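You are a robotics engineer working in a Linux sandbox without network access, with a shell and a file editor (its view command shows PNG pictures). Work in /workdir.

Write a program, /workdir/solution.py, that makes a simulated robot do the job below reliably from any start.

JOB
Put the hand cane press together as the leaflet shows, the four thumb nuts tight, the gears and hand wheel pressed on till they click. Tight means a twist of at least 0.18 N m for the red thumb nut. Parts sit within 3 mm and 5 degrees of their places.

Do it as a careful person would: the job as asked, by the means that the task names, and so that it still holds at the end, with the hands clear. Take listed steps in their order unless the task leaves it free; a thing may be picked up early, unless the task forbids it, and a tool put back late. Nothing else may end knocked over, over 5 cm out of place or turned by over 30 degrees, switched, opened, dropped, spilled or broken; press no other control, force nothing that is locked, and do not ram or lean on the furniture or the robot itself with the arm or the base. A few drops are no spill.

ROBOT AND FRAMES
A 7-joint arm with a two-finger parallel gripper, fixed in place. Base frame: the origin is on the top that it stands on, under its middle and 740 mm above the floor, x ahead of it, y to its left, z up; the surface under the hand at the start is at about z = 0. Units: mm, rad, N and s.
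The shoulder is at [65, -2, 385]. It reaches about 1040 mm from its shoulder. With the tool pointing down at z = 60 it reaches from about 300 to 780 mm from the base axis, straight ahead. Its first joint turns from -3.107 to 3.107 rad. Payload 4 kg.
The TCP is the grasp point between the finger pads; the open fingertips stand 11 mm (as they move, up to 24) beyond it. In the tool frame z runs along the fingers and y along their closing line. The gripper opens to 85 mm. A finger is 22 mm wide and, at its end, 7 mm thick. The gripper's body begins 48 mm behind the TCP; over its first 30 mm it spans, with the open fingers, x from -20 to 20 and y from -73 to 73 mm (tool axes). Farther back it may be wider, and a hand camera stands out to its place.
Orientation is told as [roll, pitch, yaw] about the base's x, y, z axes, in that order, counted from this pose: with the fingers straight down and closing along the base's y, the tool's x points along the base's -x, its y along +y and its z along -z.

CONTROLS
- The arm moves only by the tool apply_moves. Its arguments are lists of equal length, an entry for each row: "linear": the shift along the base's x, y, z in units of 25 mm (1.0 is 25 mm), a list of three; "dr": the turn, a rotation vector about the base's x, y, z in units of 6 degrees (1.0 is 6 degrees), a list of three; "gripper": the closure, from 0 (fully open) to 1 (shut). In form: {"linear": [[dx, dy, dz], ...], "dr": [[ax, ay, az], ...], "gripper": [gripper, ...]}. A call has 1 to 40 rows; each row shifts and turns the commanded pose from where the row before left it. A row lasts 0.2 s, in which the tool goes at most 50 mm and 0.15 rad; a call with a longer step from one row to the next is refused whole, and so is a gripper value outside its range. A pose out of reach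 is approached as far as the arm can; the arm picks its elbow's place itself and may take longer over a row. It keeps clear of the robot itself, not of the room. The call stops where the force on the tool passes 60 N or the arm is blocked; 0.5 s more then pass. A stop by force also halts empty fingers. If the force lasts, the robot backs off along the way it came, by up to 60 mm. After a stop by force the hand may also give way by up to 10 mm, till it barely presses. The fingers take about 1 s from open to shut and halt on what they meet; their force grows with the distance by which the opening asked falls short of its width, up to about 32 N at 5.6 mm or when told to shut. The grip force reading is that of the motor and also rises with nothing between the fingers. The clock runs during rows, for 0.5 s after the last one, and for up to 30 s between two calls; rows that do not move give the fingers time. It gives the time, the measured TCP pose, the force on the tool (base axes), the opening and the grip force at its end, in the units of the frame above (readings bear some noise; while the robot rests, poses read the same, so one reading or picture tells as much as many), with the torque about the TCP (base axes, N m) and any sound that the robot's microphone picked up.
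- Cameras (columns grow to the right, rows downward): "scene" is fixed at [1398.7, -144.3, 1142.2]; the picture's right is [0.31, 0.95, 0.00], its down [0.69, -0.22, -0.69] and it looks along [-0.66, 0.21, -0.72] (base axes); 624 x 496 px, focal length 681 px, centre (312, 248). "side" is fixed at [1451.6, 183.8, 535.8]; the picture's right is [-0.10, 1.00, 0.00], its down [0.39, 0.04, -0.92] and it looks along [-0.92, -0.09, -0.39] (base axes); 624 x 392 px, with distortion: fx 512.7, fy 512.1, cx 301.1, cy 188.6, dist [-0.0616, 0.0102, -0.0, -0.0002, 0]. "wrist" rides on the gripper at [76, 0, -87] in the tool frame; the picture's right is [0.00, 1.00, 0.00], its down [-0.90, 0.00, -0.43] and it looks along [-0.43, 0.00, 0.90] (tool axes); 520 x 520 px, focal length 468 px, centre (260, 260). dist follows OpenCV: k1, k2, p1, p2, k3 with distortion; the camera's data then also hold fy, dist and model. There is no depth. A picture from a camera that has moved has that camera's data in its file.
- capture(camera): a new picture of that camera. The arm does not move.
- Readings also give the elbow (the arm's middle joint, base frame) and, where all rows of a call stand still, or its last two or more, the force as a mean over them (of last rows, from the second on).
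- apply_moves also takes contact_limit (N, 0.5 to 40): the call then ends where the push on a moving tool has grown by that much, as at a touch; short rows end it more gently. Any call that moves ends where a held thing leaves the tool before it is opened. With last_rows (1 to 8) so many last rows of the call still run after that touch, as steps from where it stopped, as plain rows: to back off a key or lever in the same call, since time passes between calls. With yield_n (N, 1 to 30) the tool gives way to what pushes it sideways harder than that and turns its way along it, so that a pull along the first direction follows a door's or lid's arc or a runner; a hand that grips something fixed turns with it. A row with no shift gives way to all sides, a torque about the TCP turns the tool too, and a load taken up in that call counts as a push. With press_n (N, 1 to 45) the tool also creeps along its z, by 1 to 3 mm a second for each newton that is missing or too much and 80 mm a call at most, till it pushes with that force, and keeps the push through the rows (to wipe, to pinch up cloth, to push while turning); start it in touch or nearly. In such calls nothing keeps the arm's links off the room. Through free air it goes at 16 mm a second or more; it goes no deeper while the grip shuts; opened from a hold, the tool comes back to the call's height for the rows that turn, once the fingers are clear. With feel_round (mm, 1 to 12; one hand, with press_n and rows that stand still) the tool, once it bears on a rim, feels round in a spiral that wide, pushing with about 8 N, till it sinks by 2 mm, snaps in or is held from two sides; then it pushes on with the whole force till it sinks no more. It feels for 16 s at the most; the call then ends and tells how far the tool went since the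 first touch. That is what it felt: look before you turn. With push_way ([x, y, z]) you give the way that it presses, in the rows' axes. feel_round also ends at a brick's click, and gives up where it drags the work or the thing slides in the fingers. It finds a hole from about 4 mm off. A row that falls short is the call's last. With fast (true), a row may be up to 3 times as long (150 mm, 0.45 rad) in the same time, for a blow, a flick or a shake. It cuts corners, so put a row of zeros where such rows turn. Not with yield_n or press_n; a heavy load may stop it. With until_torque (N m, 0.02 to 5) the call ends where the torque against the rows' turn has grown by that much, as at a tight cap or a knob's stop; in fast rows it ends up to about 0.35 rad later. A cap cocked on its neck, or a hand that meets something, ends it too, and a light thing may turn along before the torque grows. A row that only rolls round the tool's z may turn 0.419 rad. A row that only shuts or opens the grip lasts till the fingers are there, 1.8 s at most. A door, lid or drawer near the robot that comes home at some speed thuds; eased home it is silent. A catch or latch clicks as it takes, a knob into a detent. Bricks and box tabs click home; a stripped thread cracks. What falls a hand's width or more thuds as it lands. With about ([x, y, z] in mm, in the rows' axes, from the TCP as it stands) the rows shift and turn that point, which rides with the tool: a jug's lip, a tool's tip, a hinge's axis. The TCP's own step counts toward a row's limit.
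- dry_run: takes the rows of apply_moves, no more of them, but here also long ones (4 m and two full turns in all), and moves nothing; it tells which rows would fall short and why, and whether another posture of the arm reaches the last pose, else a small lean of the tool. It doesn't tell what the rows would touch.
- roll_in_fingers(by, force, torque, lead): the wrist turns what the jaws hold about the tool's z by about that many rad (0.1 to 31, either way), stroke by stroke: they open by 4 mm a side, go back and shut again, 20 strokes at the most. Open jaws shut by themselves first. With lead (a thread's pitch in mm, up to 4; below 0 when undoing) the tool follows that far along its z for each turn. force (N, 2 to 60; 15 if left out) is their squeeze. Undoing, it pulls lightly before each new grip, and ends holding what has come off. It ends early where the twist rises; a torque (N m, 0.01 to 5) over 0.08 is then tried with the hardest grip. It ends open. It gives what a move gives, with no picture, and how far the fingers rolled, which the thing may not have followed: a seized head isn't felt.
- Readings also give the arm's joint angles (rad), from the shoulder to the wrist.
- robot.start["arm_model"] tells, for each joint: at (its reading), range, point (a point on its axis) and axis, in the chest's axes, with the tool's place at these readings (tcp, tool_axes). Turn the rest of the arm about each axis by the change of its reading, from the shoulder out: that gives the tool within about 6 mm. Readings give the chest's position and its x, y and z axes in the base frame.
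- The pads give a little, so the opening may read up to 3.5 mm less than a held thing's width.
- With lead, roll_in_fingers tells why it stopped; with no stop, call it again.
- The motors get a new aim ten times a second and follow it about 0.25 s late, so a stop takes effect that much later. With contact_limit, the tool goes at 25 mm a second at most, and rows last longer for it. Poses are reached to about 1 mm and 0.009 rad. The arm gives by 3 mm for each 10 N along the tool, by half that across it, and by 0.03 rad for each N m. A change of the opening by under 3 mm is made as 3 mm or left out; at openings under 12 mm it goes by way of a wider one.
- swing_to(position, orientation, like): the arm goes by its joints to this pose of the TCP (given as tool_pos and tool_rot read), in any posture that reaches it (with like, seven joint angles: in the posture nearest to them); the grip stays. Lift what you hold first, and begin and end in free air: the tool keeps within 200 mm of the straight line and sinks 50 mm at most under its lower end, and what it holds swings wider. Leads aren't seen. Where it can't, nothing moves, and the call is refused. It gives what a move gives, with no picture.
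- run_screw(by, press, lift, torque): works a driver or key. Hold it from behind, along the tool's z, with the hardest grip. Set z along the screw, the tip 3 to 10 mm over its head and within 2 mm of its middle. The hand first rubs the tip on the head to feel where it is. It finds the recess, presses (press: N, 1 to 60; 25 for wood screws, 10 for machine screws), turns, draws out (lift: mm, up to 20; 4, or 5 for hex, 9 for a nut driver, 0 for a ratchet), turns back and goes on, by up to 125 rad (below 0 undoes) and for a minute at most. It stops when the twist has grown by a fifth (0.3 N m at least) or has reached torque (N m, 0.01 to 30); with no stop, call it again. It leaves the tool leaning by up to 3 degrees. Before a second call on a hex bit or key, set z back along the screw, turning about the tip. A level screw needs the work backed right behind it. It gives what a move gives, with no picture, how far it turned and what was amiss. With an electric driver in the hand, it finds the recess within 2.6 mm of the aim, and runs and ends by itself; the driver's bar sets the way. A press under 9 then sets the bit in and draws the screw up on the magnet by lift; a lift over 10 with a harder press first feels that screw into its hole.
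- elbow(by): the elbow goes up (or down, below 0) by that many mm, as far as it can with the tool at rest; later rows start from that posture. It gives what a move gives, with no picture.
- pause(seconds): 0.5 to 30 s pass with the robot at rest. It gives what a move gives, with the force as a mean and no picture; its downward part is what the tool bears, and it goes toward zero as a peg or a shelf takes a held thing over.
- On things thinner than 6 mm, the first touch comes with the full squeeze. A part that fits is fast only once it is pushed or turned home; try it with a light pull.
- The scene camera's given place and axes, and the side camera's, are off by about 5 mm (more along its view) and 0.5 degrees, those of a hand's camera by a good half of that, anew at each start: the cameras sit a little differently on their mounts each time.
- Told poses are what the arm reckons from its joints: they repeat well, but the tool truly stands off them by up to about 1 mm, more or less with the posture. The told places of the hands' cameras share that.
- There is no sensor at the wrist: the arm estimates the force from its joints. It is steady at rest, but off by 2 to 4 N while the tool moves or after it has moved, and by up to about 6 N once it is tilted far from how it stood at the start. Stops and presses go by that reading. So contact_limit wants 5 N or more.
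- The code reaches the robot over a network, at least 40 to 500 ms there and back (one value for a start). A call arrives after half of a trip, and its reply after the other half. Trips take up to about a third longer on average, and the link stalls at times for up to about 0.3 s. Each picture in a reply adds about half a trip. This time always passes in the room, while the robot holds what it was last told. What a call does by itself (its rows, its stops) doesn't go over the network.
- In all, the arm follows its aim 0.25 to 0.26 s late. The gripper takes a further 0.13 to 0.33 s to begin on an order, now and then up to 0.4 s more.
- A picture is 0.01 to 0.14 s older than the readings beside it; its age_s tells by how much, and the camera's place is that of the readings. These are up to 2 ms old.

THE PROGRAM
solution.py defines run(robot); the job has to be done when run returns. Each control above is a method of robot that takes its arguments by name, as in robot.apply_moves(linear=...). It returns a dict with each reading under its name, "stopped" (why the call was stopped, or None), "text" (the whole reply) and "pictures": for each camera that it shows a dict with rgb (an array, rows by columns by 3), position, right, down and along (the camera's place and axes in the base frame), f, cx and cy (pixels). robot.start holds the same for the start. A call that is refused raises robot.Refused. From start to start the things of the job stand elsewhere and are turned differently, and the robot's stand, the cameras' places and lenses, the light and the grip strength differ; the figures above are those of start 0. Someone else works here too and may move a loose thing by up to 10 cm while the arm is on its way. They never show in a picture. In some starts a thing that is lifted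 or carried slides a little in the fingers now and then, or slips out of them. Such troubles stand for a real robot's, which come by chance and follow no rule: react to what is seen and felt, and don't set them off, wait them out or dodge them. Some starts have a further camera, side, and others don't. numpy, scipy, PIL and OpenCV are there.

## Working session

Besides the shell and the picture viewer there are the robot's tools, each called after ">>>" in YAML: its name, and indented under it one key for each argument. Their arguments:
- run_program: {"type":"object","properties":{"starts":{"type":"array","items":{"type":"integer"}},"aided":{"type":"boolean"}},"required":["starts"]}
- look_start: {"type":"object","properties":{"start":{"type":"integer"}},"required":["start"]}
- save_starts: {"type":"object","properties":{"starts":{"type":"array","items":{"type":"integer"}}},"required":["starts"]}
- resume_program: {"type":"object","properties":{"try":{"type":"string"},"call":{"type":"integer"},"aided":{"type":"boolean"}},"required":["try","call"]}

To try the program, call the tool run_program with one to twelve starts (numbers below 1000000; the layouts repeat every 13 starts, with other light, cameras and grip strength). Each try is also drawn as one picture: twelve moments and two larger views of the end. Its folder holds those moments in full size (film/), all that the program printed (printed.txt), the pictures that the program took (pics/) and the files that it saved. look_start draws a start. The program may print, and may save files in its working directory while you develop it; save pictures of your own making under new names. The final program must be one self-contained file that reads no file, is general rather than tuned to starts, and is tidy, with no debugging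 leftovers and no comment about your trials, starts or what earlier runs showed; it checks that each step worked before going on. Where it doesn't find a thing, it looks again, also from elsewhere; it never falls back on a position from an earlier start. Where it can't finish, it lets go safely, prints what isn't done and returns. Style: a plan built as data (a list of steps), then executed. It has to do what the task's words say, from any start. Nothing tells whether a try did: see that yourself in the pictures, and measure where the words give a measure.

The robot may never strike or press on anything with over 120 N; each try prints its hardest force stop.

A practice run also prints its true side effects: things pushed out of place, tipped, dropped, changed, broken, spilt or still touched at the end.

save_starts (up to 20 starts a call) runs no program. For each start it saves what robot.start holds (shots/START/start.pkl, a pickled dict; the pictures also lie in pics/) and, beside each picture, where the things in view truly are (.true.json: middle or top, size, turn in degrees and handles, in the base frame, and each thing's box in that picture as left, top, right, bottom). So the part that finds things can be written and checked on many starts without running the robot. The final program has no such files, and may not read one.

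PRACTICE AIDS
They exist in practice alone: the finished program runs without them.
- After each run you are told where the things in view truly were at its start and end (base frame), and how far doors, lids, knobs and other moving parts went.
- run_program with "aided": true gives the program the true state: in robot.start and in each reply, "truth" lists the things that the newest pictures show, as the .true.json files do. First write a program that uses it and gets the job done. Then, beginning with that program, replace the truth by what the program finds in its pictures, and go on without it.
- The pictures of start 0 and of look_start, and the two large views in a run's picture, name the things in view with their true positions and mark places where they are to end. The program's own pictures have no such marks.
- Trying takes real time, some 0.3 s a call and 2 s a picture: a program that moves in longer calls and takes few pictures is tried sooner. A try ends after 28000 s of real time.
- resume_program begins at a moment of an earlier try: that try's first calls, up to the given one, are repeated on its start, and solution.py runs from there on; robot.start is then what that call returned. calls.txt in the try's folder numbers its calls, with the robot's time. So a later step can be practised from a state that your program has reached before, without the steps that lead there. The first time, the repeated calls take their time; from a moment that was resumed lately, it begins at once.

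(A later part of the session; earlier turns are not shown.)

```bash
cd /workdir && cat src/f_eyes.py
```

```text
from e_world import *  # part

# ---------------------------------------------------------------------- eyes

LEVEL_CAMERA = pose(turn=np.c_[Y, Z, X])
SEARCH_ORDER = ((WHEEL,), (PAN, SIEVE), (FLUTED, GROOVED), (YOKE,), (BRASS_GEAR, BRONZE), (BLACK_GEAR, BLACK), (NUT,), (WHITE,))


def open_share(points, eye, others):
    """The share of the points that no body hides from an eye."""
    hidden = np.zeros(len(points), bool)
    for body in others:
        if body.may_block(points, eye):
            local = inverse(body.T)
            hidden |= body.kind.shape.blocks(carry(local, points), carry(local, eye))
    return 1 - hidden.mean()


def level(T):
    """The pose, stood upright on the table."""
    return shift(*T[:2, 3]) @ spin(Z, math.atan2(T[1, 0], T[0, 0]))


class Eyes:
    """Finds things with the cameras and enters them on the table."""

    def __init__(self, pilot):
        self.pilot, self.arm, self.table = pilot, pilot.arm, pilot.table
        self.lens = inverse(self.arm.now) @ View(self.arm.robot.start["pictures"]["wrist"]).told
        self.mount, self.white = np.eye(4), None

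    def snap(self):
        picture = self.arm.robot.capture(camera="wrist")["pictures"]["wrist"]
        return View(picture, self.mount, Body(fingers(round(self.arm.gap)), self.arm.now), self.white)

    def viewpoints(self, target, distances, earlier, toward):
        """Tool poses from which the wrist camera faces a point, with their costs, the cheapest first."""
        backward = np.cross(unit((target - self.arm.shoulder) * (1, 1, 0)), Z)
        sights = [unit(target - view.eye) for view in earlier]
        found = []
        for turn, lean, pitch in itertools.product(round_about(Z, 18), (0, 12, 25, 38), (64.4, 48, 78)):
            facing = pose(target) @ spin(backward, lean * RAD) @ turn @ spin(Y, pitch * RAD) @ LEVEL_CAMERA
            alike = sum(max(0, 50 - math.acos(min(1, sight @ facing[:3, 2])) / RAD) / 8 for sight in sights)
            astray = 0 if toward is None else 8 * norm(facing[:3, 2] - toward)
            for rank, distance in enumerate(distances):
                T = facing @ shift(z=-distance) @ inverse(self.lens)
                cost = (self.arm.strain(T) + lean / 15 + abs(pitch - 64.4) / 22 + 0.7 * rank + alike + astray
                        + 0.2 * norm(turn_between(self.arm.aim, T)))
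                if cost < math.inf and facing[2, 2] < -0.5:
                    found.append((cost, T))
        return sorted(found, key=lambda viewpoint: viewpoint[0])

    def look(self, target, distances, count=1, points=None, blockers=(), toward=None):
        """Pictures of a place from different sides, in which the blockers hide few of the points."""
        views = []
        for _ in range(count):
            best, least = None, math.inf
            for cost, T in self.viewpoints(target, distances, views, toward):
                if cost >= least:
                    break
                if blockers:
                    cost += 6 * (1 - open_share(points, (T @ self.lens)[:3, 3], blockers))
                if cost < least and self.pilot.room(T, self.arm.gap, self.pilot.held, cap=25) >= 25:
                    best, least = T, cost
            if best is not None:
                self.pilot.travel(best)
                views.append(self.snap())
        return views

    def frame_hints(self):
        """Places where the frame may stand: as the scene camera has it, then as the wrist camera sweeps the table."""
        scene = View(self.arm.robot.capture(camera="scene")["pictures"]["scene"])
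        for frame in search({FRAME: 2}, [scene], (450, 0), 750, least=0.45):
            yield frame.middle
        for bearing in (0, -35, 35, -70, 70):
            yield carry(spin(Z, bearing * RAD), (580, 0, 90))

    def find_frame(self):
        """Finds the frame, and by it the camera's place on the hand and the table's colour."""
        for hint in self.frame_hints():
            views = self.look(hint, (470, 400))
            found = views and search({FRAME: 1}, views, hint, 300, least=0.6)
            if found:
                break
        else:
            raise Trouble("the frame is not to be seen")
        views += self.look(found[0].middle, (330, 380), 4)
        T = level(found[0].T)
        for leeway, reaches in ((10, (16, 11, 8, 5, 3)), (2, (5, 3, 2, 2))):
            T = fit(FRAME.shape, T, views, spread_of(T, [leeway, leeway, 0.1], [0.001, 0.001, leeway / 100]), reaches,
                    mount_spread=[3, 3, 5, 0.005, 0.005, 0.005])[0]
        self.mount = inverse(views[0].told) @ views[0].camera
        ring = carry(T, np.c_[circle(150, count=200), np.zeros(200)])
        self.white = np.median(np.vstack([view.rgb[view.cells(view.pixels(ring[view.shows(ring)]))] for view in views]), 0)
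        self.table.frame = Body(FRAME, max((level(T) @ turn for turn in half_turns(Z)), key=lambda T: self.label_red(T, views)))

    @staticmethod
    def label_red(T, views):
        """How red the pictures are where a frame at this pose has its label."""
        label = carry(T, [(x, -76, BASE_TOP + 1) for x in range(-40, 41, 4)])
        return sum((view.tint("red")[view.cells(view.pixels(label))] * view.shows(label, [Body(FRAME, T)])).sum() for view in views)

    def find_furniture(self):
        """Finds the boards and the leaflet around the frame."""
        frame = self.table.frame
        views = []
        for turn in round_about(Z, 6):
            way = carry(turn, -unit(frame.T[:3, 3]))
            views += self.look(frame.T[:3, 3] + 290 * way + 60 * Z, (640, 560, 480), toward=unit(way - 1.5 * Z))
        self.table.boards = search({BOARD: 2}, views, frame.middle, 520, [frame], least=0.45)

        def facing_frame(kind, place, _):
            away = unit((place - frame.middle) * (1, 1, 0))
            return [rest for rest in kind.rests if rest[:3, 1] @ away > 0.6]

        self.table.fixtures += search({LEAFLET: 1}, views, frame.middle, 560, [frame], least=0.35, turns=facing_frame)
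        self.table.level = 0.0
        return views

    def take_stock(self, wanted):
        """Finds the loose parts on and around the boards; wanted tells how many there are of each kind."""
        table = self.table
        views = [view for board in table.boards for view in self.look(board.middle, (470, 420), 3)]
        table.boards = search({BOARD: 2}, views, table.frame.middle, 520, [table.frame], least=0.45)
        table.loose = []
        for group in SEARCH_ORDER:
            counts = {kind: wanted[kind] for kind in group if wanted[kind]}
            table.loose += search(counts, views, table.frame.middle, 560, table.bodies(), table.boards)
        for part in table.loose:
            if part.kind in RACKS and abs(part.T[2, 0]) < 0.3:
                table.fixtures.append(Body(RACKS[part.kind], level(part.T)))

    def study(self, part, distances, span):
        """Looks at where a loose part was last seen; if it is within the span, its pose is renewed."""
        table, kind = self.table, part.kind
        others = table.bodies(part)
        views = self.look(part.middle, distances, 2, carry(part.T, kind.shape.filling[:25]), others)
        for found in search({kind: 1}, views, part.middle, span, others, table.boards, least=0.62):
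            part.T, part.rating = found.T, found.rating
            return True
        return False

    def locate(self, part):
        """Finds a loose part exactly, at or near where it was last seen."""
        close = (260, 320) if part.kind.shape.radius > 50 else (200, 260, 320)
        return self.study(part, close, 30) or (self.study(part, (420, 360), 150) and self.study(part, close, 30))

    def refit(self, body, views, others, leeway, tilt):
        """A body that is known to a few mm, fitted anew; leeway is in mm along the base's axes."""
        shape = body.kind.shape
        spread = spread_of(body.T, leeway, [tilt, tilt, max(tilt, max(leeway) / 100)], shape.middle)
        T, poses = fit(shape, body.T, views, spread, reaches_for(2 * max(leeway), body.middle, views), others)
        return Body(body.kind, T, rate(body.kind, poses, views, others))

    def held_part(self, view, others):
        """The held part as a picture shows it: where it was last known, or slid in the fingers."""
        tool, held = self.arm.now, self.pilot.held
        kind, pivot = held.kind, carry(inverse(held.T), (0, 0, fingertip(self.arm.gap) - 6))
        best = Body(kind, tool @ held.T)
        for slides, tips in (((0,), (0,)), ((-4, 0, 4, 8), (-0.3, -0.15, 0, 0.15, 0.3))):
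            for down, aside, tip in itertools.product(slides, slides[:3], tips):
                guess = tool @ shift(aside, 0, down) @ held.T @ turned_at(pivot, spin(held.T[1, :3], tip))
                spread = spread_of(guess, [1, 1, 1], [0.015, 0.06, 0.015], pivot, tool[:3, :3])
                T, poses = fit(kind.shape, guess, [view], spread, (14, 9, 6, 4, 3, 2), others)
                best = max(best, Body(kind, T, rate(kind, poses, [view], others)), key=lambda body: body.rating)
            if best.rating > 0.75:
                break
        return best
```

```bash
cd /workdir && cat src/g_job.py; cat dev/s_dev.py dev/harness.py dev/lg.sh
```

```text
from f_eyes import *  # part

# ----------------------------------------------------------------------- job

HOVER = 40.0


class Step(NamedTuple):
    """One part to mount. Its seat and the way out of it are in the frame's axes; going in, the part is
    free till it is `lead` mm from the seat, and it slides home by itself from `drop` mm."""
    name: str
    kind: Kind
    seat: np.ndarray
    method: str
    out: np.ndarray
    lead: float
    clear: float
    drop: float = 0.0


class Choice(NamedTuple):
    """How a part is taken: the grip, the opening to come with, and the part's pose where it is to go."""
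    grip: Grip
    gap: float
    target: np.ndarray


def back(T, distance):
    return T @ shift(z=-distance)


def pinch(room):
    """The cost of having only so much room."""
    return math.inf if room < 0.3 else max(0, 6 - room) ** 2 / 12


def cheapest(options, extra_cost, patience=400):
    """Of (cost, item) pairs, the item that is cheapest with its extra cost, which is slow to reckon."""
    best, least = None, math.inf
    for cost, item in sorted(options, key=lambda option: option[0])[:patience]:
        if cost >= least:
            break
        cost += extra_cost(item)
        if cost < least:
            best, least = item, cost
    return least, best


class Job:
    """Carries out the steps."""

    def __init__(self, robot):
        self.arm, self.table = Arm(robot), Table()
        self.pilot = Pilot(self.arm, self.table)
        self.eyes = Eyes(self.pilot)

    def survey(self):
        self.eyes.find_frame()
        self.eyes.find_furniture()
        self.eyes.take_stock(self.wanted())

    def wanted(self):
        return Counter(step.kind for step in PLAN if step.name not in self.table.seated)

    # Choosing a grip

    def pick_strain(self, part, grip):
        T = part.T @ grip.T
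        if T[2, 2] > -0.45:
            return math.inf
        return grip.cost + max(self.arm.strain(P) for P in (T, back(T, HOVER), shift(z=25) @ T)) + (1 + T[2, 2]) * 2

    def pick_room(self, part, grip):
        """The cost of the lack of room for a grip, and the opening with which it is least."""
        T = part.T @ grip.T
        costs = []
        for spare in (9, 6, 3.5):
            gap = grip.width + 2 * spare
            room = self.pilot.room(T, gap, but=part, cap=6, floor=3)
            for P, width in ((T, grip.width), (back(T, 12), gap), (back(T, 25), gap), (back(T, HOVER), gap)):
                room = self.pilot.room(P, width, but=part, cap=room, floor=3) if room > 0 else room
            costs.append((pinch(room) + (9 - spare) / 6, gap))
            if room >= 5:
                break
        return min(costs)

    def mount_poses(self, step, T):
        """From a tool pose at the seat: the deepest pose that is needed, one on the way, and the one clear of the press."""
        out = self.table.frame.T[:3, :3] @ step.out
        return [pose(out * distance) @ T for distance in np.linspace(step.drop, step.clear, 5)]

    def mount_strain(self, step, T):
        if T[2, 2] > -0.4:
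            return math.inf
        return max(self.arm.strain(P) for P in self.mount_poses(step, T)[::4]) + (1 + T[2, 2]) * 2

    def mount_room(self, step, T, width):
        room = 6.0
        for P in self.mount_poses(step, T):
            for gap in (width, width + 10):
                room = self.pilot.room(P, gap, cap=room) if room > 0 else room
        return pinch(room)

    def seat_of(self, step):
        if step.kind is SIEVE:
            pan = self.table.press()[1].T
            return shift(*(pan - self.table.frame.T)[:2, 3] / 1.5) @ self.table.frame.T @ step.seat
        return self.table.frame.T @ step.seat

    def mount_choice(self, part, step):
        """The best way to take a part straight to its seat, and its cost."""
        twins = step.kind.twins[::3] if len(step.kind.twins) > 60 else step.kind.twins
        targets = self.seat_of(step) @ twins
        mount_strain = by_pose(lambda T: self.mount_strain(step, T))
        options = []
        for grip in GRIPS[part.kind]:
            cost = self.pick_strain(part, grip) if grip.mounts else math.inf
            if cost < math.inf:
                options += [(cost + mount_strain(target @ grip.T), (grip, target)) for target in targets]
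        pick_room = functools.cache(lambda k: self.pick_room(part, grips[k]))
        grips = {id(grip): grip for grip in GRIPS[part.kind]}
        width = max(grip.width for grip in grips.values() if grip.mounts)
        mount_room = by_pose(lambda T: self.mount_room(step, T, width))

        def lack_of_room(option):
            cost = mount_room(option[1] @ option[0].T)
            return cost + pick_room(id(option[0]))[0] if cost < math.inf else cost

        cost, best = cheapest(options, lack_of_room, 5000)
        return cost, best and Choice(best[0], pick_room(id(best[0]))[1], best[1])

    # Taking a part

    def pick(self, part, choice):
        arm, pilot, table = self.arm, self.pilot, self.table
        arm.set_gap(choice.gap)
        pilot.travel(back(part.T @ choice.grip.T, HOVER))
        seen = self.eyes.refit(part, [self.eyes.snap()], table.bodies(part), [1, 1, 0.5], 0.015)
        note("hover", round(seen.rating, 2), offset(part.T, seen.T).round(2))
        if seen.rating < 0.55:
            raise Trouble("the part is no longer where it was")
        part.T = seen.T
        T = part.T @ choice.grip.T
        pilot.go(back(T, 20), rest=False)
        if arm.line(T, 5, contact_limit=9) and offset(arm.now, T)[2] > 2.5:
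            pilot.go(back(T, HOVER))
            raise Trouble("the fingers met something")
        arm.set_gap(0)
        note("gripped", arm.gap, choice.grip.width, offset(T, arm.now).round(2))
        if abs(arm.gap - choice.grip.width + 1) > 3.5:
            arm.set_gap(choice.gap)
            pilot.go(back(T, HOVER))
            raise Trouble("the grip is not on the part")
        table.loose.remove(part)
        pilot.held = Body(part.kind, inverse(arm.now) @ part.T)
        pilot.held.T[1, 3] = inverse(choice.grip.T)[1, 3]
        pilot.go(arm.within_reach(shift(z=45) @ T), 15)

    def let_go(self, spare=5.0, away=None):
        arm = self.arm
        self.pilot.held = None
        arm.set_gap(arm.gap + 1 + 2 * spare)

    # Mounting a part

    def sight(self, step, target):
        """The tool pose that has the held part in its seat, from a picture of both it and the frame."""
        table, pilot = self.table, self.pilot
        view = self.eyes.snap()
        held = self.eyes.held_part(view, table.press())
        frame = self.eyes.refit(table.frame, [view], table.press()[1:] + [held], [1.2, 1.2, 0.5], 0.002)
        note("sight", round(held.rating, 2), offset(self.arm.now @ pilot.held.T, held.T).round(2), round(frame.rating, 2), offset(table.frame.T, frame.T).round(3))
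        show("sight", [view], [held, frame], others=[held] + table.press()[1:])
        pilot.held = Body(held.kind, inverse(self.arm.now) @ held.T)
        return frame.T @ inverse(table.frame.T) @ target @ inverse(pilot.held.T)

    def bring(self, step, target):
        """Brings the held part to where it enters its guides; gives the tool pose that has it in its seat."""
        out = self.table.frame.T[:3, :3] @ step.out
        self.pilot.travel(pose(out * step.clear) @ target @ inverse(self.pilot.held.T))
        home = self.sight(step, target)
        self.pilot.go(pose(out * step.clear) @ home, rest=False)
        self.pilot.go(pose(out * (step.lead + 5)) @ home, 15)
        return self.sight(step, target), out

    def enter(self, step, home, out):
        """Moves the held part into its guides, feeling for them if it has to."""
        arm, held = self.arm, self.pilot.held
        overhang = home[:3, :3] @ (fingertip(arm.gap) * Z - held.middle)
        entry = pose(0.02 * (overhang - out * (overhang @ out))) @ home
        self.pilot.go(pose(out * (step.lead + 2.5)) @ entry)
        note("entry", offset(pose(out * (step.lead + 2.5)) @ entry, arm.now).round(2))
        stopped = arm.line(pose(out * max(step.lead - 8, 2)) @ entry, 3, contact_limit=7)
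        short = (arm.now[:3, 3] - home[:3, 3]) @ out
        note("entered", stopped, round(short, 1), "lead", step.lead)
        if stopped and short > step.lead - 2.5:
            arm.follow([arm.aim] * 3, press_n=8, feel_round=3, push_way=(-out).tolist())
            short = (arm.now[:3, 3] - home[:3, 3]) @ out
            note("felt", round(short, 1), offset(home, arm.now).round(2))
            if short > step.lead - 2.5:
                raise Trouble("the part does not go in")
            return pose(-short * out) @ arm.now
        return home

    def lay(self, step, target):
        """Lowers the held part into its seat and lets go."""
        arm = self.arm
        home, out = self.bring(step, target)
        home = self.enter(step, home, out)
        depth = next(depth for depth in np.arange(-2, step.clear, 2.0)
                     if self.pilot.room(pose(out * depth) @ home, arm.gap + 10, cap=3) > 1.5 or depth >= step.drop)
        stopped = arm.line(pose(out * depth) @ home, 5, contact_limit=7)
        note("laid", depth, stopped, offset(home, arm.now).round(2), arm.force)
        self.let_go()
        self.pilot.go(pose(out * step.clear) @ home)

    def check(self, step, target):
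        """Looks whether a part is in its seat, and enters it there."""
        table, eyes = self.table, self.eyes
        part, others = Body(step.kind, target), table.press()
        self.arm.set_gap(OPEN_GAP)
        table.seated[step.name] = Body(step.kind, inverse(table.frame.T) @ target)
        views = eyes.look(part.middle, (240, 300, 360), 2, carry(target, step.kind.shape.lifted[::7]), others)
        frame = eyes.refit(table.frame, views, table.press()[1:], [2, 2, 0.5], 0.002)
        part = eyes.refit(part, views, others, [2, 2, 2], 0.03)
        miss = offset(inverse(table.frame.T) @ target, inverse(frame.T) @ part.T)
        note("check", round(part.rating, 2), miss[:3].round(1), (miss[3:] / RAD).round(1), "frame", round(frame.rating, 2), offset(table.frame.T, frame.T).round(3))
        show("check", views, [part], part, others)
        table.frame.T = level(frame.T)
        table.seated[step.name] = Body(step.kind, inverse(frame.T) @ part.T)
        if part.rating < 0.5 or norm(miss[:3]) > 2.7:
            print(step.name, "not in its seat", miss.round(2), part.rating)

    def mount(self, step):
        parts = [part for part in self.table.loose if part.kind is step.kind]
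        part = min(parts, key=lambda part: self.mount_choice(part, step)[0])
        self.arm.set_gap(OPEN_GAP)
        if not self.eyes.locate(part):
            raise Trouble("the part is not to be seen")
        cost, choice = self.mount_choice(part, step)
        if not choice:
            raise Trouble("no grip")
        note("choice", round(cost, 2), choice.gap, choice.grip.cost, (part.T @ choice.grip.T)[:3, 2].round(2), (inverse(self.table.frame.T) @ choice.target @ choice.grip.T)[:3, 2].round(2))
        self.pick(part, choice)
        getattr(self, step.method)(step, choice.target)
        self.check(step, choice.target)


def by_pose(function):
    """The function, with its results kept for poses that come again."""
    known = {}

    def recall(T):
        key = (T.round(1) + 0.0).tobytes()
        if key not in known:
            known[key] = function(T)
        return known[key]
    return recall


def in_slots(name, kind, height, drop=0.0):
    return [Step(f"{name}, {side} side", kind, shift(s * POST_X, 0, height), "lay", Z, POST_TOP - height, STUD_TOP + 14 - height, drop)
            for s, side in zip(SIDES, ("drive", "far"))]


PLAN = [
    Step("juice pan", PAN, shift(z=BASE_TOP), "lay", Z, 6.5, STUD_TOP + 14 - BASE_TOP),
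    Step("pulp sieve", SIEVE, shift(z=32.2), "lay", Z, 6.5, STUD_TOP + 14 - 32.2),
    *in_slots("bronze bearing", BRONZE, SLOT_FLOOR, 30),
    Step("grooved roller", GROOVED, shift(z=84), "lay", Z, 22, STUD_TOP + 25 - 84),
    *in_slots("white spacer bearing", WHITE, 84),
    Step("fluted roller", FLUTED, shift(z=130), "lay", Z, 22, STUD_TOP + 25 - 130),
    *in_slots("black pressure bearing", BLACK, 130),
    *[Step(f"yoke, {side} side", YOKE, shift(s * POST_X, 0, POST_TOP), "lay", Z, STUD_TOP - POST_TOP, 40)
      for s, side in zip(SIDES, ("drive", "far"))],
    *[Step(f"thumb nut {k + 1}", NUT, shift(s * POST_X, t * STUD_Y, 179.6), "screw", Z, STUD_TOP - 179.6, 35)
      for k, (s, t) in enumerate(((1, 1), (-1, -1), (1, -1), (-1, 1)))],
    Step("brass gear", BRASS_GEAR, shift(86.7, 0, 84), "press_on", X, 11.7, 45),
    Step("black gear", BLACK_GEAR, shift(86.7, 0, 130), "press_on", X, 33.1, 55),
    Step("hand wheel", WHEEL, shift(103, 0, 130), "press_on", X, 21.1, 45),
]
import sys; sys.path.insert(0,'/workdir/dev')
import harness as H
from harness import *
def run(robot):
    robot=H.spy(robot); stop=open('/workdir/dev/stop.txt').read().strip()
    if robot.start['clock']>1: job=H.restore(robot.start)
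    else:
        job=Job(robot); job.survey()
    for k,step in enumerate(PLAN):
        if step.name in job.table.seated: continue
        job.arm.follow([job.arm.aim]); H.save(job,f'{k:02d}')
        if stop and step.name.startswith(stop): break
        note('STEP',step.name)
        job.mount(step)
    print('cpu',round(time.process_time()))
"""dev wrapper: imports src, pickles state per step, saves overlays."""
import os; os.environ['OPENBLAS_NUM_THREADS']='1'
import sys,pickle,copyreg,glob,time,traceback
sys.path[:0]=['/workdir/src','/workdir/dev']
import a_geom,b_parts,c_vision,d_arm,e_world,f_eyes,g_job
from g_job import *
from vis import draw,eul
import cv2
KINDS={k.name:k for k in vars(b_parts).values() if isinstance(k,Kind)}
def kind_by_name(n): return KINDS[n]
copyreg.pickle(Kind,lambda k:(kind_by_name,(k.name,)))
class Spy:
    def __init__(s,r): s.r=r; s.start=r.start; s.Refused=r.Refused; s.n=0; s.clock=r.start.get('clock',0); s.log=open('log.txt','w',buffering=1)
    def __getattr__(s,name):
        f=getattr(s.r,name)
        def g(**k):
            o=f(**k); s.n+=1
            if 'clock' in o: s.clock=o['clock']
            opts={a:b for a,b in k.items() if a not in('linear','dr','gripper','position','orientation','like')}
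            extra={a:b for a,b in o.items() if a not in ('stopped','text','clock','tool_pos','tool_rot','ft_force','ft_torque','finger_gap','finger_force','joint angles','elbow','chest position','chest axes','truth','pictures') and 'joints allow' not in a}
            s.log.write(f"#{s.n} t{s.clock} {name} {len(k.get('linear',[])) or ''} {opts or ''} "+(f"p{o['tool_pos']} f{o['ft_force']} gap{o['finger_gap']}/{o['finger_force']} J{o['joint angles'][2]},{o['joint angles'][6]} {o['stopped'] or ''} {extra or ''}" if 'tool_pos' in o else '')+'\n')
            if name not in('apply_moves','capture','swing_to') or 'feel_round' in k or 'press_n' in k: s.log.write('    '+' | '.join(l for l in o['text'].split('\n') if l.split(':')[0] not in o)[:600]+'\n')
            return o
        return g
SPY=None
def note(*a):
    SPY.log.write('  > '+' '.join(str(x) for x in a)+'\n')
def show(name,views,bodies,crop=None,others=()):
    ims=[draw(v,bodies,crop,size=520 if crop is None else 360,others=others) for v in views]
    if ims: cv2.imwrite(f'o{SPY.n:03d}_{name.replace(" ","_")}.jpg',np.hstack(ims)[:,:,::-1])
class P(pickle.Pickler):
    def persistent_id(s,o): return 'robot' if o is SPY else None
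class U(pickle.Unpickler):
    def persistent_load(s,p): return SPY
def save(job,tag):
    job.arm.reply={k:v for k,v in job.arm.reply.items() if k!='pictures'}
    with open(f'state_{SPY.n:03d}_{tag}.pkl','wb') as f: P(f).dump((job.arm.reply['clock'],job.arm.reply['tool_pos'],job))
    note('STATE',tag)
def restore(start):
    for fn in sorted(glob.glob('/workdir/runs/*/state_*.pkl'),key=os.path.getmtime,reverse=True):
        try: c,p,job=U(open(fn,'rb')).load()
        except Exception: continue
        if abs(c-start['clock'])<20 and norm(np.subtract(p,start['tool_pos']))<1.5:
            print('resumed',fn[14:]); job.arm.read(start); return job
    raise SystemExit('no state')
def spy(robot):
    global SPY
    SPY=Spy(robot); return SPY
_search=c_vision.search
def search_logged(wanted,views,*a,**k):
    t=time.process_time(); r=_search(wanted,views,*a,**k)
    note('search',[(b.kind.name,round(float(b.rating),2),eul(b.T).tolist()) for b in r] or ('NONE',[k.name for k in wanted]),f'{time.process_time()-t:.1f}s')
    if len(views)<=2 and wanted: show(next(iter(wanted)).name,views,r,r[0] if len(r)==1 else None)
    return r
f_eyes.search=search_logged
g_job.note=f_eyes.note=e_world.note=note; g_job.show=f_eyes.show=show
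# usage: lg.sh dir [from-pattern]
sed -n "/${2:-STEP}/,\$p" $1/log.txt | grep -e '>' -e '^    ' -e press_n -e sound -e click | grep -v -e STATE | sed 's/  */ /g; s/\[ /[/g; s/-0\. /0 /g; s/\b0\. /0 /g; s/the force on the tool changed by as much as was asked; the commanded pose now lies on the row.s line, as far along as the tool got/TOUCH/g' | cut -c1-${3:-200}
```

```bash
cd /workdir && ls runs | tail -8; ls runs/016_start10 | head -80; bash dev/lg.sh runs/016_start10 "white spacer bearing, far" 260; tail -5 runs/016_start10/calls.txt
```

```text
014_start4
014_start5
014_start6
014_start7
014_start8
014_start9
015_start10
016_start10
calls.txt
film
film.png
log.txt
o008_juice_pan.jpg
o022_sight.jpg
o025_sight.jpg
o038_check.jpg
o047_pulp_sieve.jpg
o060_sight.jpg
o063_sight.jpg
o077_check.jpg
o088_bronze_bearing.jpg
o101_sight.jpg
o104_sight.jpg
o116_check.jpg
o125_bronze_bearing.jpg
o138_sight.jpg
o141_sight.jpg
o153_check.jpg
o161_grooved_roller.jpg
o174_sight.jpg
o177_sight.jpg
o189_check.jpg
o199_white_spacer_bearing.jpg
o212_sight.jpg
o215_sight.jpg
o227_check.jpg
o236_white_spacer_bearing.jpg
pics
printed.txt
solution.py
state_001_00.pkl
state_039_01.pkl
state_078_02.pkl
state_117_03.pkl
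state_154_04.pkl
state_190_05.pkl
state_228_06.pkl
 > STEP white spacer bearing, far side
 > search [('white spacer bearing', 0.96, [59.5, -395.7, 8.4, -0.2, 0.0, 0.2])] 0.6s
 > choice 1.29 39.8 0.0 [0 0 -1.] [0 0 -1.]
 > hover 0.9 [0.53 0.45 -0.46 0 0 0 ]
293 619.0 s apply_moves
294 619.1 s capture
295 620.1 s apply_moves
296 621.9 s apply_moves
297 623.2 s apply_moves
```

View /workdir/start0/pics/000_scene.png

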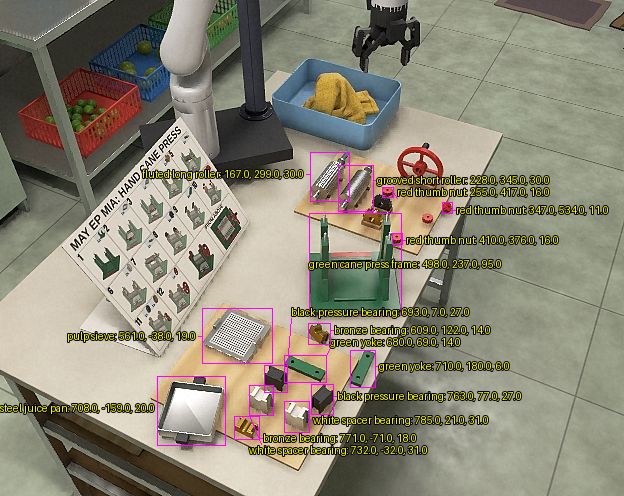

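```bash
cd /workdir && ls runs/016_start10/pics | tail -8; cat dev/mont.py; tail -12 runs/016_start10/log.txt | cut -c1-250; cat runs/016_start10/printed.txt | cut -c1-300
```

```text
318_wrist.json
318_wrist.png
323_wrist.json
323_wrist.png
328_wrist.json
328_wrist.png
333_wrist.json
333_wrist.png
import sys,cv2,numpy as np
def mont(files,cols,out,scale=1,rot=False,crop=None,label=True):
    ims=[]
    for f in files:
        i=cv2.imread(f)
        if crop: i=i[crop[1]:crop[3],crop[0]:crop[2]]
        if rot: i=i[::-1,::-1]
        i=cv2.resize(i,None,fx=scale,fy=scale,interpolation=cv2.INTER_CUBIC if scale>1 else cv2.INTER_AREA)
        if label: cv2.putText(i,f.split('/')[-1][:-4],(3,12),0,0.45,(0,255,255),1)
        ims.append(i)
    h=max(i.shape[0] for i in ims); w=max(i.shape[1] for i in ims)
    rows=(len(ims)+cols-1)//cols
    o=np.zeros((rows*h,cols*w,3),np.uint8)
    for k,i in enumerate(ims): o[k//cols*h:k//cols*h+i.shape[0],k%cols*w:k%cols*w+i.shape[1]]=i
    cv2.imwrite(out,o)
if __name__=='__main__':
    import argparse
    p=argparse.ArgumentParser(); p.add_argument('f',nargs='+'); p.add_argument('-c',type=int,default=3); p.add_argument('-s',type=float,default=1); p.add_argument('-r',action='store_true'); p.add_argument('-o',default='/workdir/v/a.png'); p.add_argument('--crop')
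    a=p.parse_args(); mont(a.f,a.c,a.o,a.s,a.r,[int(x) for x in a.crop.split(',')] if a.crop else None)
#236 t608.8 capture  {'camera': 'wrist'} 
  > search [('white spacer bearing', 0.96, [59.5, -395.7, 8.4, -0.2, 0.0, 0.2])] 0.6s
  > choice 1.29 39.8 0.0 [-0. -0. -1.] [ 0.  0. -1.]
#237 t611.1 apply_moves 1  p[49.5, -396.4, 125.2] f[0.7, 1.0, -2.5] gap39.6/0.1 J0.049,-1.461  {'mean force': [0.94, 0.86, -2.69]}
#238 t612.4 apply_moves 3  p[49.5, -396.5, 173.1] f[0.7, 2.4, -1.9] gap39.6/0.1 J0.047,-1.485  
#239 t617.5 swing_to   p[59.3, -395.1, 173.2] f[2.1, -0.4, -0.7] gap39.6/0.0 J0.01,0.01  
#240 t619.0 apply_moves 5  p[59.7, -395.5, 100.9] f[2.3, 0.8, -1.5] gap39.6/0.0 J0.012,0.024  
#241 t619.0 capture  {'camera': 'wrist'} 
  > hover 0.9 [ 0.53  0.45 -0.46  0.    0.    0.  ]
#242 t620.1 apply_moves 2  p[60.5, -395.4, 81.1] f[1.8, -0.1, -1.1] gap39.6/0.1 J0.01,0.026  
#243 t621.9 apply_moves 5 {'contact_limit': 9} p[60.3, -395.7, 67.9] f[-1.0, 0.0, 0.6] gap40.0/0.8 J0.007,0.03 stopped in row 5: the force on the tool changed by as much as was asked; the commanded pose now lies on the row's line, as far along as the
#244 t623.2 apply_moves 4  p[60.3, -395.3, 100.0] f[1.1, 0.8, -1.7] gap39.6/0.1 J0.014,0.028  
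resumed 015_start10/state_053_00.pkl
Traceback (most recent call last):
  File "solution.py", line 14, in run
    job.mount(step)
    ~~~~~~~~~^^^^^^
  File "/workdir/src/g_job.py", line 244, in mount
    self.pick(part, choice)
    ~~~~~~~~~^^^^^^^^^^^^^^
  File "/workdir/src/g_job.py", line 147, in pick
    raise Trouble("the fingers met something")
d_arm.Trouble: the fingers met something
```

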